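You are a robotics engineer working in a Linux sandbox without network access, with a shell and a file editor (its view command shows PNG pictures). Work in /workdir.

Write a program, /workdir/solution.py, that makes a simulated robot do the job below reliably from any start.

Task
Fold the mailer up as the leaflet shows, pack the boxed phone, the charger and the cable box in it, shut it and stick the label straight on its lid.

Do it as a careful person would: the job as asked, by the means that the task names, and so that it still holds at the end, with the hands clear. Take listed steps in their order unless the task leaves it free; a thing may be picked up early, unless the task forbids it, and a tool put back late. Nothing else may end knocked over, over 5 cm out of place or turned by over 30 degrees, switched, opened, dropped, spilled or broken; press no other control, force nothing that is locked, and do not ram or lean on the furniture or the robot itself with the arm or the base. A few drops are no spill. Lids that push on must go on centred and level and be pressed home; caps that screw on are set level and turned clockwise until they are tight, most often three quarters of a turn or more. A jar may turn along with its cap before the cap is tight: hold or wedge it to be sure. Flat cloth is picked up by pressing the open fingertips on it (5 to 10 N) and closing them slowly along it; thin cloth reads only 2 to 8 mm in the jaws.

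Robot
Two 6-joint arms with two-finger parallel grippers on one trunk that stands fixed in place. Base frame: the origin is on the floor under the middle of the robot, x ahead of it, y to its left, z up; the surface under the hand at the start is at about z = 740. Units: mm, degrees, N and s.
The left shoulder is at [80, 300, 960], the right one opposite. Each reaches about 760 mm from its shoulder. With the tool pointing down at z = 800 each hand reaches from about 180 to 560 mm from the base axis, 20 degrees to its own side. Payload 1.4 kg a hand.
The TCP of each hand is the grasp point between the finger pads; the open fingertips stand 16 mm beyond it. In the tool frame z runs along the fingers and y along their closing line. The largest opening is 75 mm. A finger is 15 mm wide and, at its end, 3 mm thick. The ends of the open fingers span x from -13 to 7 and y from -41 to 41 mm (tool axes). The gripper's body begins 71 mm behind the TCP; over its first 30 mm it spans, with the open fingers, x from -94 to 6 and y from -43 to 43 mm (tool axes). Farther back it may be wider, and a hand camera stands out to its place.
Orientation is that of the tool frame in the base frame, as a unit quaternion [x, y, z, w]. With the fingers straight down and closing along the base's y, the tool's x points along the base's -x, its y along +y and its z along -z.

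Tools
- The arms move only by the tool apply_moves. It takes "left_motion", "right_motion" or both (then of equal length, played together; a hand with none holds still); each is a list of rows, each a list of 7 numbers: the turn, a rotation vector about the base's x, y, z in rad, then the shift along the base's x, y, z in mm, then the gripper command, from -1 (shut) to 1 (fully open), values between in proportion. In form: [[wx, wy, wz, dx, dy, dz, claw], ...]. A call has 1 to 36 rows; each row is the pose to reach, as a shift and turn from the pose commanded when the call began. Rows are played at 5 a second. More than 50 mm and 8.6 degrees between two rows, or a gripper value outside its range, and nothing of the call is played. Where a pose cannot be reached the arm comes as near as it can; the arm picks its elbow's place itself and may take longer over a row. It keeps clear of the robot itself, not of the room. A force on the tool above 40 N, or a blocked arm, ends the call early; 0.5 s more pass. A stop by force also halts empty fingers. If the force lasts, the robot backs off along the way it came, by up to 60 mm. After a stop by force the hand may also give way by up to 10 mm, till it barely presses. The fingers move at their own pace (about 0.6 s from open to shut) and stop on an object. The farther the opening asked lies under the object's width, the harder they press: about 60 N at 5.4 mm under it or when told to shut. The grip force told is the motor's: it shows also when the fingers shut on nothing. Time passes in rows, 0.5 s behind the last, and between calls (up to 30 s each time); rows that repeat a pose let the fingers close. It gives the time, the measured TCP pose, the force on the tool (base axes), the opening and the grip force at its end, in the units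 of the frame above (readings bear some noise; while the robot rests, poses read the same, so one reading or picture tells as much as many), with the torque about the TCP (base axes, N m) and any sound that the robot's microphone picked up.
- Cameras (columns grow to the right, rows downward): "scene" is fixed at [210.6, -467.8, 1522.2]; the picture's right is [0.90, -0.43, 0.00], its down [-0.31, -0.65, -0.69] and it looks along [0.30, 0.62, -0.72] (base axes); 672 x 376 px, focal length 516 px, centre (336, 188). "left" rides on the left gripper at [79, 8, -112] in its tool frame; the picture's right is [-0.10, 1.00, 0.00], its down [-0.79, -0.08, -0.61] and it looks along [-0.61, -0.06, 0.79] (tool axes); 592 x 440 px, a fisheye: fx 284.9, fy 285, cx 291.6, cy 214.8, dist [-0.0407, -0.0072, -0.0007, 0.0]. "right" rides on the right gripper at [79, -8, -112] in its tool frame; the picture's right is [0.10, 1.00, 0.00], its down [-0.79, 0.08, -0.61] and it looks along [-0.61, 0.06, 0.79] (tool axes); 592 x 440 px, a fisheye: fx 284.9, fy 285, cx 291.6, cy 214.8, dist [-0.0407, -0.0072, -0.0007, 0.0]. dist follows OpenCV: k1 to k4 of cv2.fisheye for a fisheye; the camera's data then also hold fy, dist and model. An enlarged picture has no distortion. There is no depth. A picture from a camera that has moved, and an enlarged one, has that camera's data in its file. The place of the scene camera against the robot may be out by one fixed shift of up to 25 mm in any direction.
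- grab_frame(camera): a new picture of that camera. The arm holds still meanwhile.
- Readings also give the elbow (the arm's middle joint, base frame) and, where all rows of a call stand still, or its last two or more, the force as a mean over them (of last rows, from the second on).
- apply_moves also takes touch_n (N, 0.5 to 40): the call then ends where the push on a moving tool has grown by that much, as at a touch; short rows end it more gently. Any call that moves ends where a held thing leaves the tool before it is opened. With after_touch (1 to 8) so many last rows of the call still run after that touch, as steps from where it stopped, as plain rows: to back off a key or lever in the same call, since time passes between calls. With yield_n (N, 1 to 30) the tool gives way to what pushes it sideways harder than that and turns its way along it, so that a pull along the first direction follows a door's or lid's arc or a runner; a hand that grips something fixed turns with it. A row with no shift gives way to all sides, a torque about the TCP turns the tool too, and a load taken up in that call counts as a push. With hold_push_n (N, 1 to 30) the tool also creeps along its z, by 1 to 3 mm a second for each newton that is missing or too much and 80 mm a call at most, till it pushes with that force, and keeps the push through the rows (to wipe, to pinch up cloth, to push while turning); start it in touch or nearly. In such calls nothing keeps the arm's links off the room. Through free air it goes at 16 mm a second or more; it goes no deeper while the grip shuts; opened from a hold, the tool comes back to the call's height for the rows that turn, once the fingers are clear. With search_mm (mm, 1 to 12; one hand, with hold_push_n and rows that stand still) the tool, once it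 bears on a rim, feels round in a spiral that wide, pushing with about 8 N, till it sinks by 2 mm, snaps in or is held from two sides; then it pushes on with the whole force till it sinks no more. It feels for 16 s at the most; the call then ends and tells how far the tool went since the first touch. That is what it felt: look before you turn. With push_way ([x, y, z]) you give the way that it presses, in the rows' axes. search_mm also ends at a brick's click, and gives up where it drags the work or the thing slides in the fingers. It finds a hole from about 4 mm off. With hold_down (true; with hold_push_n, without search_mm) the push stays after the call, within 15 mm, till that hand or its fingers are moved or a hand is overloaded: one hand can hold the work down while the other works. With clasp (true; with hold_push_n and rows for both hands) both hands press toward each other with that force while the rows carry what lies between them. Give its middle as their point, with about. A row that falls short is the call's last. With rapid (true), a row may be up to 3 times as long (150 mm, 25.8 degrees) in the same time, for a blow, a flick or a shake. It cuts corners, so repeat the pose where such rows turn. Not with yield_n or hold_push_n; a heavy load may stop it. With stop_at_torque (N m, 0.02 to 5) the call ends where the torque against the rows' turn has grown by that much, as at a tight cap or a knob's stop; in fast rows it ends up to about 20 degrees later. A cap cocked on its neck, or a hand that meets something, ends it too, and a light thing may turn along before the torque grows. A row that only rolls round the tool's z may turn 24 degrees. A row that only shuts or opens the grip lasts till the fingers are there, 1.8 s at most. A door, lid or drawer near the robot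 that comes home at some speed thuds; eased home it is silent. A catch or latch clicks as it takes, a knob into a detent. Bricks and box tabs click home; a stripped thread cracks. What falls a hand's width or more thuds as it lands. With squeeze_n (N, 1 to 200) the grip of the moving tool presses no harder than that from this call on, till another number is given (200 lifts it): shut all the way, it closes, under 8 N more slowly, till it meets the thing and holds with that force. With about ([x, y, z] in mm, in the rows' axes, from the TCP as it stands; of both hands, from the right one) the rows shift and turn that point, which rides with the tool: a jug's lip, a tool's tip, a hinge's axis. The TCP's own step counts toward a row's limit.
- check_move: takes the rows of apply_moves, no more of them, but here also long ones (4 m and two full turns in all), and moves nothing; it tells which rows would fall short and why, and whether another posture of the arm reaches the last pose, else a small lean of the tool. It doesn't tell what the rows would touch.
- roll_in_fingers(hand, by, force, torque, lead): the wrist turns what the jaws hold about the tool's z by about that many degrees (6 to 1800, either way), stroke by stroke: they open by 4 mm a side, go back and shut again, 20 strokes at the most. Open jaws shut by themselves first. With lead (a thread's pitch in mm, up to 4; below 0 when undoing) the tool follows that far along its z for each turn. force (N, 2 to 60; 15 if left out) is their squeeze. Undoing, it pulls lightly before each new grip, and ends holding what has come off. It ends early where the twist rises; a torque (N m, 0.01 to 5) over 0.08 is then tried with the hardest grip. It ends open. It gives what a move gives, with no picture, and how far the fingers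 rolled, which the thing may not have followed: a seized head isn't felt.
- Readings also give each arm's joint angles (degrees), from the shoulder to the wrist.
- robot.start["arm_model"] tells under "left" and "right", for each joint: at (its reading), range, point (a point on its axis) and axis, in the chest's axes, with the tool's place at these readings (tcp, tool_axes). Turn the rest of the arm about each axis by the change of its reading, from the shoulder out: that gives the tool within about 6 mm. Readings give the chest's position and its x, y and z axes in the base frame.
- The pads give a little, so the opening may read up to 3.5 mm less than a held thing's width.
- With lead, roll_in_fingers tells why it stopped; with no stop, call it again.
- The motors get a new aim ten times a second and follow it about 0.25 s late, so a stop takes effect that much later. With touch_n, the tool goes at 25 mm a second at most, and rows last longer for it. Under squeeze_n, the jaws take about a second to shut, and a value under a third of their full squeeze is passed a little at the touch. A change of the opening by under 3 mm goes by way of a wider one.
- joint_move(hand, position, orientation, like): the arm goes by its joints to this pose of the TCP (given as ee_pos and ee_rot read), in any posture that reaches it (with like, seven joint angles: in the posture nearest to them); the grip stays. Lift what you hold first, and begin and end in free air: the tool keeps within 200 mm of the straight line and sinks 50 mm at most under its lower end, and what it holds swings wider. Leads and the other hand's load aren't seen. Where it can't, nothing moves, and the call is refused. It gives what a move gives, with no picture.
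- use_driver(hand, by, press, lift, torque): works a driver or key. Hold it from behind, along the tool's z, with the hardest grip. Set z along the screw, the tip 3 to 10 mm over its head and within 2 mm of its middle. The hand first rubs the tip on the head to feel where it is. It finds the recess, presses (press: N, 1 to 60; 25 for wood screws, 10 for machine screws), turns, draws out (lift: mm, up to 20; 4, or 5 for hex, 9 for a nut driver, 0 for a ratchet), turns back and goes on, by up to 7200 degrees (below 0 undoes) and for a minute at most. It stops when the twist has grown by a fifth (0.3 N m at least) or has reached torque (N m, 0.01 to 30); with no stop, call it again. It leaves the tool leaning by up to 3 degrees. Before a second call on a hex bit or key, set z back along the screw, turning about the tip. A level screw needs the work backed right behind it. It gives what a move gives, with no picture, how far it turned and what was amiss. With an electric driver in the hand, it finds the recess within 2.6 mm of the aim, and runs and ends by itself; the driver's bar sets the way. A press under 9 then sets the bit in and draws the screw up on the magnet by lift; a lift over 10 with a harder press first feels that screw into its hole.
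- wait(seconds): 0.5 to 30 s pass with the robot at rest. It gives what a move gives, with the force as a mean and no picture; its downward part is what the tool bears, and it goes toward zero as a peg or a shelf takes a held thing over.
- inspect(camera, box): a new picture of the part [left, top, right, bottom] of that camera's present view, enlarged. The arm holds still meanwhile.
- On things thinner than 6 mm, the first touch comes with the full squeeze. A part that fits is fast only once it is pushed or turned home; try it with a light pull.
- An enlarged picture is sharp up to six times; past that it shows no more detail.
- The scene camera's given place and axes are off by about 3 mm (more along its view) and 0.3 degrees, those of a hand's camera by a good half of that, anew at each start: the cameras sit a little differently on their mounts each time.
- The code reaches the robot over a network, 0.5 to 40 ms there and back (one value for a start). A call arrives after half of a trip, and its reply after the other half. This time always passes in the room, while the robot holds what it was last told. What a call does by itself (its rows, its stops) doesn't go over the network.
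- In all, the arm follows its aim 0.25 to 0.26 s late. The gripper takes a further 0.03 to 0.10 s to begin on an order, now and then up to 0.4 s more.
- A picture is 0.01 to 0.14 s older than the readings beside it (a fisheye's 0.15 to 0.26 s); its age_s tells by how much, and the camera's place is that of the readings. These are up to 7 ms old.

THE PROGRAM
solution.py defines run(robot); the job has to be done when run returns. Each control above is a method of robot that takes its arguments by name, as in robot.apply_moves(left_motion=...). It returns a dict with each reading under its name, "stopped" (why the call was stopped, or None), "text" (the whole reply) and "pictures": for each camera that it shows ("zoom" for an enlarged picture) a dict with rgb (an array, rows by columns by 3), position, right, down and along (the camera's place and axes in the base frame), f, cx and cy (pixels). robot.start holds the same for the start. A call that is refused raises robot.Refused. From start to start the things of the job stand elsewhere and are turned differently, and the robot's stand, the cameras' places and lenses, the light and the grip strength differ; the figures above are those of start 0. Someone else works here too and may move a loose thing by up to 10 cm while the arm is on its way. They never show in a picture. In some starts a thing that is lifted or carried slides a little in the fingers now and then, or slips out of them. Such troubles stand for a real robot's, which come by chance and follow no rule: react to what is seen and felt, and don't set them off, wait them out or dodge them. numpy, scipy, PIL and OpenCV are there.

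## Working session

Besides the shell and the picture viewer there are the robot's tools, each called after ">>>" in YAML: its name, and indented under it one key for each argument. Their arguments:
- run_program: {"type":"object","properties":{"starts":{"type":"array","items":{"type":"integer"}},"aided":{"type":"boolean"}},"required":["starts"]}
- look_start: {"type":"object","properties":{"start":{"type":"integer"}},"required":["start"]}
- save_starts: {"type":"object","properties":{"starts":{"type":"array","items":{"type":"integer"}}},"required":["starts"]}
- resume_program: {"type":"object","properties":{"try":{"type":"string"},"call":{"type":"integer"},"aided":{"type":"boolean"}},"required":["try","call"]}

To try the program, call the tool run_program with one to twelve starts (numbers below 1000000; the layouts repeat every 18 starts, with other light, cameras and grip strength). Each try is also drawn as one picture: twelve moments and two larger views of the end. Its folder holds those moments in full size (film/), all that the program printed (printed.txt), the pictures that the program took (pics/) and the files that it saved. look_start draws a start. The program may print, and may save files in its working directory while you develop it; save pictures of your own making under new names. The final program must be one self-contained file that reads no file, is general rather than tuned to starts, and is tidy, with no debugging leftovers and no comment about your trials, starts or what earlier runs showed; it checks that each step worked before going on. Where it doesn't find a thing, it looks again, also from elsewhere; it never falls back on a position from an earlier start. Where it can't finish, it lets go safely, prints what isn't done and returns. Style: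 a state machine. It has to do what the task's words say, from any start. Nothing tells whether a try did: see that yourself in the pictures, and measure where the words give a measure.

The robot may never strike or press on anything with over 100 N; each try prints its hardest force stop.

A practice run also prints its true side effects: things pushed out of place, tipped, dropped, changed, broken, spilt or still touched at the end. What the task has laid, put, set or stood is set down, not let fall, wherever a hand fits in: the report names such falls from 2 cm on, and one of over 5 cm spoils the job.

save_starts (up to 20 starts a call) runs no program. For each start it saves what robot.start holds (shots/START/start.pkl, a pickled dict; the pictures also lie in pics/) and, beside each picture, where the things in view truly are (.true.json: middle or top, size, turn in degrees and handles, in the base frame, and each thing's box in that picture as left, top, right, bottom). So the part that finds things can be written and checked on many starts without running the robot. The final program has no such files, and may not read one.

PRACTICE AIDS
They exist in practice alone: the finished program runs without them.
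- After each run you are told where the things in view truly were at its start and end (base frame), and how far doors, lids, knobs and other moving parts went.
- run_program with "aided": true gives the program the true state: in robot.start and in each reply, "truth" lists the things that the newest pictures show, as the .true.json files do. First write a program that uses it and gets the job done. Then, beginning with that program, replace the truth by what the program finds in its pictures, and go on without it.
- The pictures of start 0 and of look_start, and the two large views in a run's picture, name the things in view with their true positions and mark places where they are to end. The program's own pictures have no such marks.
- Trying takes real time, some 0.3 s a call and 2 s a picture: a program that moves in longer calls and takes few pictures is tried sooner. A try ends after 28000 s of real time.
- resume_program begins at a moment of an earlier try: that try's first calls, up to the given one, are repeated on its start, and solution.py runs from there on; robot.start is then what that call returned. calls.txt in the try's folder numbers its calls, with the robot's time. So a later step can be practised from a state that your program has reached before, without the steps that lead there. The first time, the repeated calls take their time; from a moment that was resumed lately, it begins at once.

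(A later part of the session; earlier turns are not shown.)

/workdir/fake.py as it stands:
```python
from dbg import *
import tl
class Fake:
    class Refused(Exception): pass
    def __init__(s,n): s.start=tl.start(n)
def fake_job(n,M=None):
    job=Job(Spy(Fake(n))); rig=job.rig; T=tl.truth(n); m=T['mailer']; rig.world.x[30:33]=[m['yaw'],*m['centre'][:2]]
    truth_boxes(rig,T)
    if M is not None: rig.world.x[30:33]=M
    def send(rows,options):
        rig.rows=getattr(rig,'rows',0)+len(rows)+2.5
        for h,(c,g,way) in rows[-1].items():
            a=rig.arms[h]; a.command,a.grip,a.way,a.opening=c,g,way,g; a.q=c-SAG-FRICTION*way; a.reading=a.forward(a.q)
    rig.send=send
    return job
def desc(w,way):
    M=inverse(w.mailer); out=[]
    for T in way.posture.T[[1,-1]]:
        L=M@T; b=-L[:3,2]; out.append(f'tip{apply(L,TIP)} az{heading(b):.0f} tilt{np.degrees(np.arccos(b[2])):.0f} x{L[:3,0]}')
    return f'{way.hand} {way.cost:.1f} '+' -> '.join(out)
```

```bash
cd /workdir; ls; cat solution.py
```

```text
__pycache__
build.sh
cal_fit.pkl
ck
core.py
dbg.py
dev.py
dry.py
dry2.py
fake.py
keepfit.py
kin.py
mont.py
pics
runs
s_front.py
s_lift.py
shots
solution.py
src
start0
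t1.py
t2.py
t3.py
t4.py
t5.py
t6.py
t7.py
t8.py
tl.py
v
vis.py
import sys; sys.path.insert(0,'/workdir')
from dbg import *
from fake import desc
def run(robot):
    job,resumed=restore(robot); rig=job.rig; w=rig.world; f=job.folder; robot=rig.robot
    h='left'; A=rig.arms[h]; f.HOLD_FORCE=24
    H=f.hold_ways([{}],(15,35),(25,48),('right',))
    def ang(): return robot.fresh.get('mailer front wall',{}).get('now',0)
    def st(t,P=0):
        F=rig.felt(h)@w.mailer[:3,:3]; c,s=polar(ang())[:2]; p=tip(rig,h)
        print(t,'ang',ang(),'ff',round(P,1),p[1:],F[1:],'P,N',vec(F[1]*s+F[2]*c,F[1]*c-F[2]*s),*robot.mailer()[::3])
    M=w.mailer; out=M[:3,:3]@vec(0,-1,0)
    R=axes(-leaning(out,5,-M[:3,0],10),out); R=R if R[:,0]@M[:3,0]<0 else R@yaw_turn(180)
    pt=vec(1,np.sign(R[:,1]@out)*-1.8,16)
    def S(v,z,fo=0,fz=0): return Stop(tip_at(apply(w.mailer,(-45,-v,z-1)),R,pt),0,press=-fo*out-fz*UP)
    def E(a,P,N=11):
        c,s=polar(a)[:2]
        return S(57.5+58.8*c,58.8*s,N*c+P*s,N*s-P*c)
    wk=Way(h,lambda:[E(0,0),E(60,8),E(100,8)],rig.posture(h,[E(0,0),E(60,0),E(110,0)]),0)
    c,_,b=f.pair([wk],H); print(c,desc(w,b)); f.hold(b)
    rig.travel(h,[S(124,18)]); w.loosen(1,3); w.fit([rig.view(h)]); report(job,'a')
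    rig.go(h,[S(121,5)],60); rig.settle(h,1.5,3)
    rig.go(h,[S(121,-1),S(121,-1,0,4)],30); rig.go(h,[S(116.3,-1,11,4)],30); st('pushed')
    p0=tip(rig,h)-vec(0,-116.3,0); P=1.5
    for a in (10,20,30,40,50,60,70,80,90,100):
        P+=0.6
        rig.go(h,[E(a,P)],40); st(a,P)
        p=tip(rig,h)-p0; now=np.degrees(np.arctan2(p[2],-57.5-p[1])); P+=np.clip(0.15*(a-now),-2,2)
        if ang()<a-25: break
    else:
        for t in (5,10,30,30):
            rig.take(robot.wait(seconds=t)); st(f'wait{t}')
    rig.go(h,[Stop(rig.goal[h].T),S(100,80)],60); st('away')
    report(job,'b',sync=True); checkpoint(job,'wall')
```

```bash
cd /workdir; wc -l src/*.py dbg.py; cat src/a_geom.py
```

```text
  287 src/a_geom.py
   95 src/b_arm.py
  161 src/c_room.py
  279 src/d_world.py
  280 src/e_rig.py
  170 src/g_fold.py
   55 src/h_swing.py
    7 src/z_job.py
   99 dbg.py
 1433 total
import itertools

import cv2
import numpy as np
from scipy.optimize import nnls
from scipy.spatial.transform import Rotation

HANDS = ("left", "right")
OTHER = {"left": "right", "right": "left"}
SIDE = {"left": 1, "right": -1}
UP = np.array([0.0, 0.0, 1.0])
DOWN = np.diag([-1.0, 1.0, -1.0])


# ---------------------------------------------------------------- geometry

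def vec(*values):
    return np.array(values, float)


def unit(v):
    v = np.asarray(v, float)
    return v / (np.linalg.norm(v) + 1e-12)


def cross(a, b):
    return np.stack([a[..., 1] * b[..., 2] - a[..., 2] * b[..., 1],
                     a[..., 2] * b[..., 0] - a[..., 0] * b[..., 2],
                     a[..., 0] * b[..., 1] - a[..., 1] * b[..., 0]], -1)


def turn(v):
    """Rotation matrix of a rotation vector in degrees."""
    return cv2.Rodrigues(np.radians(np.asarray(v, float)))[0]


def turn_of(R):
    """Rotation vector, in degrees, of a rotation matrix."""
    return np.degrees(Rotation.from_matrix(R).as_rotvec())


def yaw_turn(angle):
    return turn([0, 0, angle])


def wrap(angle, period=360.0):
    return (angle + period / 2) % period - period / 2


def polar(angle):
    return vec(np.cos(np.radians(angle)), np.sin(np.radians(angle)), 0)


def heading(v):
    return np.degrees(np.arctan2(v[1], v[0]))


def pose(p, R=None):
    T = np.eye(4)
    T[:3, 3] = p
    if R is not None:
        T[:3, :3] = R
    return T


def inverse(T):
    return pose(-T[:3, :3].T @ T[:3, 3], T[:3, :3].T)


def apply(T, P):
    return np.asarray(P, float) @ T[:3, :3].T + T[:3, 3]


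def twist(x, centre):
    """Turn x[:3] (degrees) about centre, then shift x[3:]."""
    R = turn(x[:3])
    return pose(centre - R @ centre + x[3:6], R)


def blend(A, B, f):
    return pose(A[:3, 3] + (B[:3, 3] - A[:3, 3]) * f, turn(turn_of(B[:3, :3] @ A[:3, :3].T) * f) @ A[:3, :3])


def gap(A, B):
    """Distance and angle between two poses."""
    cosine = (np.sum(A[:3, :3] * B[:3, :3]) - 1) / 2
    return np.linalg.norm(A[:3, 3] - B[:3, 3]), np.degrees(np.arccos(np.clip(cosine, -1, 1)))


def axes(z, y):
    """Tool orientation with the fingers along z, closing as nearly along y as can be."""
    z = unit(z)
    y = unit(np.asarray(y, float) - z * (z @ y))
    return np.column_stack([cross(y, z), y, z])


def inside(poly, Q):
    a, b = poly[None], np.roll(poly, -1, 0)[None]
    x, y = Q[:, None, 0], Q[:, None, 1]
    straddles = (a[..., 1] > y) != (b[..., 1] > y)
    left_of = x < (b[..., 0] - a[..., 0]) * (y - a[..., 1]) / (b[..., 1] - a[..., 1] + 1e-12) + a[..., 0]
    return (straddles & left_of).sum(1) % 2 == 1


def project(P, pic):
    d = np.atleast_2d(P) - pic["position"]
    x, y, z = d @ pic["right"], d @ pic["down"], d @ pic["along"]
    if "dist" in pic:
        r = np.hypot(x, y) + 1e-9
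        t = np.minimum(np.arctan2(r, z), 1.7)
        scale = t * np.polyval([*pic["dist"][::-1], 1], t * t) / r
    else:
        scale = 1 / np.maximum(z, 1.0)
    return np.column_stack([pic["f"] * scale * x + pic["cx"], pic.get("fy", pic["f"]) * scale * y + pic["cy"]])


def rays(px, pic):
    px = np.atleast_2d(px).astype(float)
    x, y = (px[:, 0] - pic["cx"]) / pic["f"], (px[:, 1] - pic["cy"]) / pic.get("fy", pic["f"])
    z = np.ones_like(x)
    if "dist" in pic:
        r = t = np.hypot(x, y) + 1e-9
        for _ in range(8):
            t = np.minimum(r / np.polyval([*pic["dist"][::-1], 1], t * t), 1.7)
        x, y, z = x / r * np.sin(t), y / r * np.sin(t), np.cos(t)
    d = np.outer(x, pic["right"]) + np.outer(y, pic["down"]) + np.outer(z, pic["along"])
    return d / np.linalg.norm(d, axis=1)[:, None]


def on_plane(px, pic, z):
    d = rays(px, pic)
    return pic["position"] + d * ((z - pic["position"][2]) / np.minimum(d[:, 2], -1e-3))[:, None]


def moved(pic, D):
    out = dict(pic, position=apply(D, pic["position"]))
    for key in ("right", "down", "along"):
        out[key] = D[:3, :3] @ pic[key]
    return out


# ---------------------------------------------------------------- the mailer's panels
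# Mailer frame: u along the long side, v from the front wall toward the lid, w up; the origin is in the
# middle of the card's thickness. Hinge angles are 0 when flat and grow as a panel folds inward.

HALF_CARD = 1.5


def make_panels():
    def mirrored(half):
        return half + [(-u, v) for u, v in half[::-1]]

    def arc(centre, radius, first, last, count):
        return [tuple(centre + radius * polar(a)[:2]) for a in np.linspace(first, last, count)]

    table = {
        "base": (None, None, None, mirrored([(96.2, -57.5), (96.2, 57.5)])),
        "front": ("base", (0, -57.5), (0, -1), mirrored(arc((0, -116.3), 10.7, 90, 0, 4) + [(93, -116.3), (93, -57.5)])),
        "back": ("base", (0, 57.5), (0, 1), mirrored([(93, 57.5), (93, 116.6)])),
        "lid": ("back", (0, 116.6), (0, 1), mirrored([(85.2, 116.6), (85.2, 228.3)])),
        "flap": ("lid", (0, 228.3), (0, 1), mirrored([(80.4, 228.3)] + arc((58.4, 258.2), 22, 0, 90, 5)))}
    ear = vec((93, 60.4), (142, 60.4), (146.3, 64.5), (146.3, 98.4), (121, 112), (93, 114))
    wing = vec((85.2, 119), (95.3, 120.6), (107.2, 127.8), (117.8, 138.4), (134.8, 165.2), (134.8, 203.7), (85.2, 220.8))
    inner = vec((162.1, 54.7), (218.8, 52), (218.8, 41), (220.9, 38.5), (220.9, 21.5), (218.8, 19))
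    for end, s in (("R", 1), ("L", -1)):
        def strip(u0, v0, u1, v1):
            return [(s * u0, -v0), (s * u1, -v1), (s * u1, v1), (s * u0, v0)]
        table["front ear" + end] = ("front", (93 * s, 0), (s, 0), ear * (s, -1))
        table["back ear" + end] = ("back", (93 * s, 0), (s, 0), ear * (s, 1))
        table["wing" + end] = ("lid", (84.9 * s, 0), (s, 0), wing * (s, 1))
        table["outer" + end] = ("base", (96.2 * s, 0), (s, 0), strip(96.2, 58.5, 155.4, 58.5))
        table["top" + end] = ("outer" + end, (155.4 * s, 0), (s, 0), strip(155.4, 54.7, 162.1, 54.7))
        table["inner" + end] = ("top" + end, (162.1 * s, 0), (s, 0), np.concatenate([inner * (s, -1), inner[::-1] * (s, 1)]))
    panels = {}
    for name, (parent, hinge, out, poly) in table.items():
        poly = np.array(poly, float)
        u, v = poly.T
        anticlockwise = (u * np.roll(v, -1) - v * np.roll(u, -1)).sum() > 0
        panels[name] = {"parent": parent, "poly": poly if anticlockwise else poly[::-1], "carries": []}
        if parent:
            panels[name].update(hinge=vec(*hinge, 0), out=vec(*out, 0), axis=cross(vec(*out, 0), UP))
    for k, name in enumerate(panels):
        while name:
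            panels[name]["carries"].append(k)
            name = panels[name]["parent"]
    return panels


PANELS = make_panels()
NAMES = list(PANELS)
HINGES = NAMES[1:]
CUT, SLOT = -1, -2


def edge_samples(step=5.0):
    """Points along all cuts and creases: their panel, what lies across (a panel, CUT or SLOT), place, way out."""
    rows = []
    for k, name in enumerate(NAMES):
        poly = PANELS[name]["poly"]
        for a, b in zip(poly, np.roll(poly, -1, 0)):
            length = np.linalg.norm(b - a)
            out = vec(b[1] - a[1], a[0] - b[0]) / max(length, 1e-9)
            count = int(length / step + 0.25)
            for f in (np.arange(count) + 0.5) / max(count, 1):
                p = a + (b - a) * f
                across = [j for j, n in enumerate(NAMES) if j != k and inside(PANELS[n]["poly"], p[None] + 0.7 * out)[0]]
                if not across or NAMES[across[0]] == PANELS[name]["parent"]:
                    rows.append((k, across[0] if across else CUT, *p, 0, *out, 0))
    for s in (1, -1):
        for v in (-39, -33, -27, -21, 21, 27, 33, 39):
            rows += [(0, SLOT, 87.3 * s, v, 0, s, 0, 0), (0, SLOT, 92 * s, v, 0, -s, 0, 0)]
    rows = np.array(rows)
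    return rows[:, 0].astype(int), rows[:, 1].astype(int), rows[:, 2:5], rows[:, 5:8]


EDGE_PANEL, EDGE_ACROSS, EDGE_AT, EDGE_OUT = edge_samples()
AGAINST_ROOM, AGAINST_CARD, CREASE = 0, 1, 2


def panel_frames(T, angles):
    frames = {"base": T}
    for name in HINGES:
        panel = PANELS[name]
        R = turn(panel["axis"] * angles.get(name, 0.0))
        frames[name] = frames[panel["parent"]] @ pose(panel["hinge"] - R @ panel["hinge"], R)
    return frames


def cast(frames, eye, P):
    """For each panel, the fraction of the way from eye to P at which the ray meets it (inf: it misses)."""
    out = np.full((len(NAMES), len(P)), np.inf)
    for k, name in enumerate(NAMES):
        R, poly = frames[name][:3, :3], PANELS[name]["poly"]
        e, d = (eye - frames[name][:3, 3]) @ R, (P - eye) @ R
        s = -e[2] / np.where(np.abs(d[:, 2]) < 1e-9, 1e-9, d[:, 2])
        Q = e[:2] + s[:, None] * d[:, :2]
        hit = (s > 0) & (Q >= poly.min(0)).all(1) & (Q <= poly.max(0)).all(1)
        if hit.any():
            hit[hit] = inside(poly, Q[hit])
        out[k, hit] = s[hit]
    return out


def visible_edges(frames, eye, panels=None):
    """Edge points seen from eye: their panel, place, way out across the line of sight, and kind."""
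    pick = np.ones(len(EDGE_AT), bool) if panels is None else np.isin(EDGE_PANEL, panels)
    panel, across = EDGE_PANEL[pick], EDGE_ACROSS[pick]
    M = np.array([frames[name] for name in NAMES])
    R = M[panel, :3, :3]
    P = np.einsum("nij,nj->ni", R, EDGE_AT[pick]) + M[panel, :3, 3]
    out, normal = np.einsum("nij,nj->ni", R, EDGE_OUT[pick]), R[:, :, 2]
    distance = np.linalg.norm(eye - P, axis=1)
    sight = (eye - P) / distance[:, None]
    X = cross(cross(normal, out), sight)
    X *= (np.sign((X * out).sum(1)) / (np.linalg.norm(X, axis=1) + 1e-9))[:, None]
    normal2 = M[np.maximum(across, 0), :3, 2]
    facing, facing2, bend = (normal * sight).sum(1), (normal2 * sight).sum(1), (normal * normal2).sum(1)
    rim = (across >= 0) & (facing * facing2 < 0)
    fold = (across >= 0) & ~rim
    mitre = np.where(facing > 0, np.maximum(1 + bend, 0.5), np.sqrt(2 + 2 * bend + 1e-6))
    lift = np.where(fold[:, None], (normal + normal2) / mitre[:, None], normal) * np.sign(facing)[:, None]
    Q = P + HALF_CARD * np.where(rim[:, None], X, lift)
    Q += X * (0.23 * (across < 0) * np.maximum((out * sight).sum(1), 0))[:, None]
    both = np.abs([facing, facing2])
    keep = (np.where(rim, both.max(0), np.where(fold, both.min(0), both[0])) > 0.12) & ~(fold & (bend > 0.8))
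    panel, across, Q, X, fold, distance = (a[keep] for a in (panel, across, Q, X, fold, distance))
    count = len(Q)
    meets = cast(frames, eye, np.concatenate([Q + 2 * X, Q - X])).reshape(len(NAMES), 2, count)
    meets[panel, :, np.arange(count)] = np.inf
    meets[np.where(across >= 0, across, panel), :, np.arange(count)] = np.inf
    seen = ~((meets - 1) * distance < -4).any((0, 1))
    kind = np.where(fold, CREASE, np.where(np.isfinite(meets[:, 0]).any(0) & (across != SLOT), AGAINST_CARD, AGAINST_ROOM))
    return panel[seen], Q[seen], X[seen], kind[seen]


def gripper_hulls(opening):
    """Convex pieces of a gripper, in its tool frame."""
    hulls = []
    for s in (1, -1):
        def section(z, x0, thick):
            return [(x, s * (opening / 2 + y), z) for x in (x0, 7) for y in (0, thick)]
        hulls += [section(16, -5, 2) + section(-9, -28, 5.5), section(-9, -28, 5.5) + section(-40, -57, 18),
                  section(-40, -57, 18) + section(-57, -94, 26) + section(-71, -94, 26)]
    hulls.append([(x, y, z) for x in (-94, 7) for y in (-46, 46) for z in (-66, -101)])
    hulls.append([(x, y, z) for x in (-75, -13) for y in (-31, 31) for z in (-101, -200)])
    return [np.array(h, float) for h in hulls]
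```

```bash
cd /workdir; cat src/e_rig.py
```

```text
# ---------------------------------------------------------------- moving and looking

class Trouble(Exception):
    """A step did not go as planned."""


class Stop:
    """A pose on a hand's way, with the opening of its fingers and the force and torque (N mm) at their tip.
    shape gives the hinge angles that will have changed by then, touch the panels and things that it may touch."""

    def __init__(self, T, grip=0.0, press=(0, 0, 0), shape=None, touch=(), torque=(0, 0, 0)):
        self.T, self.grip, self.shape, self.touch = T, grip, shape or {}, touch
        self.press, self.torque = vec(*press), vec(*torque)

    @property
    def load(self):
        """What the press and the torque do, in N m, over a radian of turn and a degree's worth of shift."""
        return np.concatenate([self.torque, np.degrees(self.press)]) / 1000


def tip_at(p, R, tip=TIP):
    """Tool pose with orientation R that puts the tool point tip at p."""
    return pose(p - R @ tip, R)


class Rig:
    """Moves the hands to true poses, making up for the joints' offsets and friction, and takes the pictures."""

    def __init__(self, robot):
        self.robot = robot
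        self.arms = {hand: Arm(robot.start, hand) for hand in HANDS}
        self.world = World(self.arms)
        self.goal = {hand: None for hand in HANDS}
        self.heard = ""
        self.busy = set()                                   # hands that hold or press something
        self.boxes = {"crossbar": CROSSBAR}                 # what stands about: its pose and half size
        self.rng = np.random.default_rng(0)

    def here(self, hand):
        return self.goal[hand] or Stop(self.world.tool(hand), self.arms[hand].grip)

    def posture(self, hand, stops=None):
        stops = stops or [Stop(self.world.tool(hand), self.arms[hand].opening)]
        return Posture(self.arms[hand], self.arms[hand].solve(np.array([s.T for s in stops])), [s.grip for s in stops])

    def commanded(self, hand, stops):
        """The postures that the robot is told to take for these stops. It keeps these clear of itself, not the true ones."""
        return Posture(self.arms[hand], np.array([self.aim(hand, stop)[1] for stop in stops]), [stop.grip for stop in stops])

    def aim(self, hand, stop):
        """True joint angles at a stop, and their command: less the offsets, plus what the weight and the press take."""
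        arm = self.arms[hand]
        q = arm.solve(stop.T)
        torque = stop.load @ arm.jacobian(q, apply(stop.T, TIP)) if stop.load.any() else 0
        return q, q - self.world.offset(hand) + SAG + np.degrees(torque / STIFFNESS)

    def rate(self, hand, stops, clouds):
        """Cost of a way for a hand, by its margins to the joints' limits and to all but the other arm; its posture.
        clouds keeps the mailer's shapes from one call to the next."""
        posture = self.posture(hand, stops)
        cost = shortfall(self.arms[hand].margin(posture.q - self.world.offset(hand)), 3, 15)
        cost += PROHIBITIVE * (np.abs(np.diff(posture.q, axis=0)) > 100).any()
        if cost >= PROHIBITIVE:
            return cost + 3 * PROHIBITIVE, posture
        cost += shortfall(posture.from_table(self.world.table), 4, 10)
        for name, box in self.boxes.items():
            clear = [name not in stop.touch for stop in stops]
            if any(clear):
                cost += shortfall(posture.from_box(*box)[clear], 6, 25)
        if cost >= PROHIBITIVE:
            return cost + PROHIBITIVE, posture
        gaps = []
        for k, stop in enumerate(stops):
            key = tuple(sorted(stop.shape.items())), tuple(stop.touch)
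            if key not in clouds:
                clouds[key] = card_cloud(self.world.frames(**stop.shape), stop.touch)
            gaps.append(posture.from_cloud(clouds[key], slice(k, k + 1)))
        return cost + shortfall(gaps, -3, 10), posture

    def make_room(self, hand, stops):
        """Take the other hand aside if it is in the way of these stops, unless it is at work."""
        other = OTHER[hand]
        if other not in self.busy and self.posture(hand, stops).from_arm(self.posture(other)).min() < 25:
            self.park(other)

    def park(self, hand):
        self.fly(hand, Stop(pose((320, 290 * SIDE[hand], 930), DOWN), self.arms[hand].grip))

    def travel(self, hand, stops):
        """Take a hand to the first of its stops, with room for all of them."""
        self.make_room(hand, stops)
        self.fly(hand, stops[0])

    def fly(self, hand, stop, speed=260.0):
        """Take a hand through free air to a stop, round whatever is in the way."""
        arm, other = self.arms[hand], self.posture(OTHER[hand])
        told = Posture(self.arms[OTHER[hand]], self.arms[OTHER[hand]].command, other.opening[0])
        cloud, offset = card_cloud(self.world.frames()), self.world.offset(hand)
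        start, goal, opening = arm.solve(self.here(hand).T), arm.solve(stop.T), max(stop.grip, arm.grip)
        if np.abs(goal - start).max() < 0.2 and stop.grip == arm.grip:
            return

        def room(q):
            posture = Posture(arm, q, opening)
            gaps = [posture.from_box(*box) for box in self.boxes.values()]
            gaps += [posture.from_arm(other), Posture(arm, q - offset, opening).from_arm(told) - 20]
            return np.array([*gaps, posture.from_table(self.world.table, True), posture.from_cloud(cloud)]), posture
        at_ends, ends = room(np.array([start, goal]))

        def between(a, b, step):
            P = Posture(arm, np.array([a, (a + b) / 2, b]), opening).points
            length = np.linalg.norm(np.diff(P, axis=0), axis=-1).sum(0).max()
            return np.linspace(a, b, int(max(length / step, np.abs(b - a).max() / 7)) + 2)[1:]

        def free(a, b):
            q = between(a, b, 14)
            for part in (q[1::4], np.delete(q, np.s_[1::4], 0)):
                if len(part):
                    gaps, posture = room(part)
                    away = np.linalg.norm(posture.T[:, None, :3, 3] - ends.T[:, :3, 3], axis=-1)
                    if (gaps < np.minimum((at_ends[:, None] - 2 + 0.15 * away).min(-1), 22)).any():
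                        return False
            return True
        low, high = np.maximum(arm.low, (-90, -60, 30, -90, 20, -120)) + offset + 4, np.minimum(arm.high, 160) + offset - 4
        path = find_path(start, goal, free, low, high, self.rng)
        if path is None:
            raise Trouble(f"there is no free way for the {hand} hand")
        q = np.concatenate([between(a, b, speed / 5) for a, b in zip([start] + path, path)])
        self.follow({hand: [Stop(T, stop.grip) for T in arm.forward(q)]})
        if arm.checks < 4:
            arm.checks += 1
            arm.command = arm.command + (arm.q + SAG + FRICTION * arm.way - arm.command) / arm.checks

    def densify(self, hand, stops, speed):
        """The stops joined by straight lines of the fingertip, in steps of one row."""
        rows, last = [], self.here(hand)
        for stop in stops:
            A, B = last.T @ pose(TIP), stop.T @ pose(TIP)
            distance, angle = gap(A, B)
            needs = distance * 5 / speed, angle / 7, abs(stop.grip - last.grip) / 20, np.linalg.norm(stop.press - last.press) / 2.6
            count = max(1, int(np.ceil(max(needs) - 0.05)))
            for f in np.arange(1, count + 1) / count:
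                rows.append(Stop(blend(A, B, f) @ pose(-TIP), last.grip + (stop.grip - last.grip) * f,
                                 last.press + (stop.press - last.press) * f, torque=last.torque + (stop.torque - last.torque) * f))
            last = stop
        return rows

    def commands(self, hand, rows):
        """Joint commands for the rows: ahead of the wanted angles by the friction, and by what the press takes."""
        arm, offset = self.arms[hand], self.world.offset(hand)
        way, q, out = arm.way.copy(), self.world.true_joints(hand, arm.q, arm.way), []
        if self.goal[hand] is not None and self.goal[hand].load.any():
            q = arm.solve(self.goal[hand].T)
        turned_at = q.copy()
        for row in rows:
            q, command = self.aim(hand, row)
            if arm.margin(q - offset) < -2:
                raise Trouble(f"the {hand} arm cannot reach {row.T[:3, 3].round()}")
            moving = np.abs(q - turned_at) > 0.12
            way = np.where(moving, np.sign(q - turned_at), way)
            turned_at = np.where(moving, q, turned_at)
            out.append((np.clip(command + (FRICTION + LASH) * way, arm.low + 0.3, arm.high - 0.3), row.grip, way))
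        return out

    def move(self, speed=150.0, hold=1, **stops):
        """Take each hand named through its stops, at speed mm a second."""
        self.follow({hand: self.densify(hand, way, speed) for hand, way in stops.items()}, hold)

    def go(self, hand, stops, speed=100.0):
        self.move(speed, **{hand: stops})

    def follow(self, rows, hold=1):
        plans = {hand: self.commands(hand, rows[hand]) for hand in rows}
        for hand in rows:
            self.goal[hand] = rows[hand][-1]
        self.play(plans, hold)

    def felt(self, hand):
        """The force with which the fingertip presses, from how far the joints trail their command."""
        arm = self.arms[hand]
        give = np.degrees(np.degrees(arm.jacobian(arm.q, apply(arm.reading, TIP))[3:].T) / 1000 / STIFFNESS[:, None])
        doubt = vec(0.15, 0.35, 0.35, 0.25, 0.2, 0.2)
        return np.linalg.lstsq(give / doubt[:, None], (arm.command - arm.q - SAG - FRICTION * arm.way) / doubt, rcond=None)[0]

    def settle(self, hand, tolerance=1.2, tries=4):
        """Creep, joint by joint, until the fingertip is where the last move aimed it. Returns how far off it stays."""
        arm, goal = self.arms[hand], self.goal[hand].T
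        for attempt in range(tries + 1):
            now = self.world.tool(hand)
            error = np.concatenate([turn_of(goal[:3, :3] @ now[:3, :3].T), apply(goal, TIP) - apply(now, TIP)])
            if np.linalg.norm(error[3:]) < tolerance or attempt == tries:
                return np.linalg.norm(error[3:])
            weights = vec(0.5, 0.5, 0.5, 1, 1, 1)
            J = arm.jacobian(arm.q, apply(now, TIP)) * weights[:, None]
            best = None
            for flips in itertools.product((1, -1), repeat=6):
                way = np.where(arm.way == 0, 1, arm.way) * flips
                step, miss = nnls(np.vstack([J * way, 0.3 * np.eye(6)]), np.concatenate([error * weights, np.zeros(6)]))
                cost = miss + 0.5 * FRICTION @ (np.array(flips) < 0)
                if best is None or cost < best[0]:
                    best = cost, step * way
            step = np.where(np.abs(best[1]) > 0.02, best[1], 0)
            way = np.where(step == 0, arm.way, np.sign(step))
            command = np.where(way == arm.way, arm.command, arm.q + SAG + FRICTION * way) + step
            self.play({hand: [(command, arm.grip, way)]}, 1)

    def play(self, plans, hold=1, **options):
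        """Send joint commands (angles, opening, way of each joint) as rows of poses, split where a row is too long."""
        length = max(map(len, plans.values())) + hold
        plans = {hand: plan + plan[-1:] * (length - len(plan)) for hand, plan in plans.items()}
        last = {hand: self.arms[hand].command for hand in plans}
        rows = []
        for k in range(length):
            count = 1
            for hand, plan in plans.items():
                distance, angle = gap(self.arms[hand].forward(last[hand]), self.arms[hand].forward(plan[k][0]))
                count = max(count, int(max(distance / 47, angle / 8.1)) + 1)
            for f in np.arange(1, count + 1) / count:
                rows.append({hand: (last[hand] + (plan[k][0] - last[hand]) * f, *plan[k][1:]) for hand, plan in plans.items()})
            last = {hand: plan[k][0] for hand, plan in plans.items()}
        for first in range(0, len(rows), 36):
            self.send(rows[first:first + 36], options)

    def send(self, rows, options):
        motions = {}
        for hand in rows[0]:
            arm = self.arms[hand]
            start = arm.forward(arm.command)
            motions[hand + "_motion"] = []
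            for row in rows:
                T = arm.forward(row[hand][0])
                step = [*np.radians(turn_of(T[:3, :3] @ start[:3, :3].T)), *(T[:3, 3] - start[:3, 3])]
                motions[hand + "_motion"].append([float(x) for x in (*step, np.clip(row[hand][1] / 37.5 - 1, -1, 1))])
        reply = self.robot.apply_moves(**motions, **options)
        self.take(reply)
        short = "out of reach" in reply["text"]
        for hand, (command, grip, way) in rows[-1].items():
            arm = self.arms[hand]
            arm.command, arm.grip, arm.way = command, grip, way
            if reply["stopped"] or short:
                arm.command, arm.checks, self.goal[hand] = arm.q + (not reply["stopped"]) * (SAG + FRICTION * way), 0, None
        if reply["stopped"] or short:
            raise Trouble(f"the move was stopped: {reply['stopped'] or 'out of reach'}")

    def take(self, reply):
        for hand, arm in self.arms.items():
            before = arm.q
            arm.read(reply)
            if np.abs(arm.q - before).max() > 0.25:
                self.world.drift(hand, np.linalg.norm(arm.q - before))
        self.heard += " ".join(line for line in reply["text"].splitlines() if "sound" in line or "heard" in line)

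    def view(self, camera, pic=None):
        """A picture of a camera, with the places of both grippers and arms as that camera's own data have them."""
        pic = pic or self.robot.grab_frame(camera=camera)["pictures"][camera]
        world = self.world
        if camera == "scene":
            D = inverse(twist(world.x[World.SCENE], pic["position"]))
        else:
            D = self.arms[camera].reading @ inverse(world.tool(camera))
        hands = [(D @ world.tool(hand), self.arms[hand].opening) for hand in HANDS]
        balls = [(apply(D, centre), radius) for hand in HANDS if hand != camera
                 for centre, radius in zip(self.posture(hand).balls[0], BALL_SIZE)]
        if camera == "scene":
            return View(camera, pic, hands, balls)
        arm = self.arms[camera]
        view = View(camera, pic, hands, balls, arm.q.copy(), arm.way.copy())
        if arm.opening < 0.4 and camera not in self.busy and len(world.tip_marks[camera]) < 9:
            world.tip_marks[camera] += [mark for mark in [view.tip_mark(arm.reading)] if mark is not None]
        return view

    def close_up(self, centre, radius):
        """An enlarged picture of the scene camera round a point."""
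        pic = self.robot.start["pictures"]["scene"]
        height, width = pic["rgb"].shape[:2]
        half = min(pic["f"] * radius / np.linalg.norm(centre - pic["position"]), height / 2) * vec(width / height, 1)
        middle = np.clip(project(centre, pic)[0], half, vec(width, height) - half)
        reply = self.robot.inspect(camera="scene", box=[int(x) for x in (*(middle - half), *(middle + half))])
        return self.view("scene", reply["pictures"]["zoom"])
```

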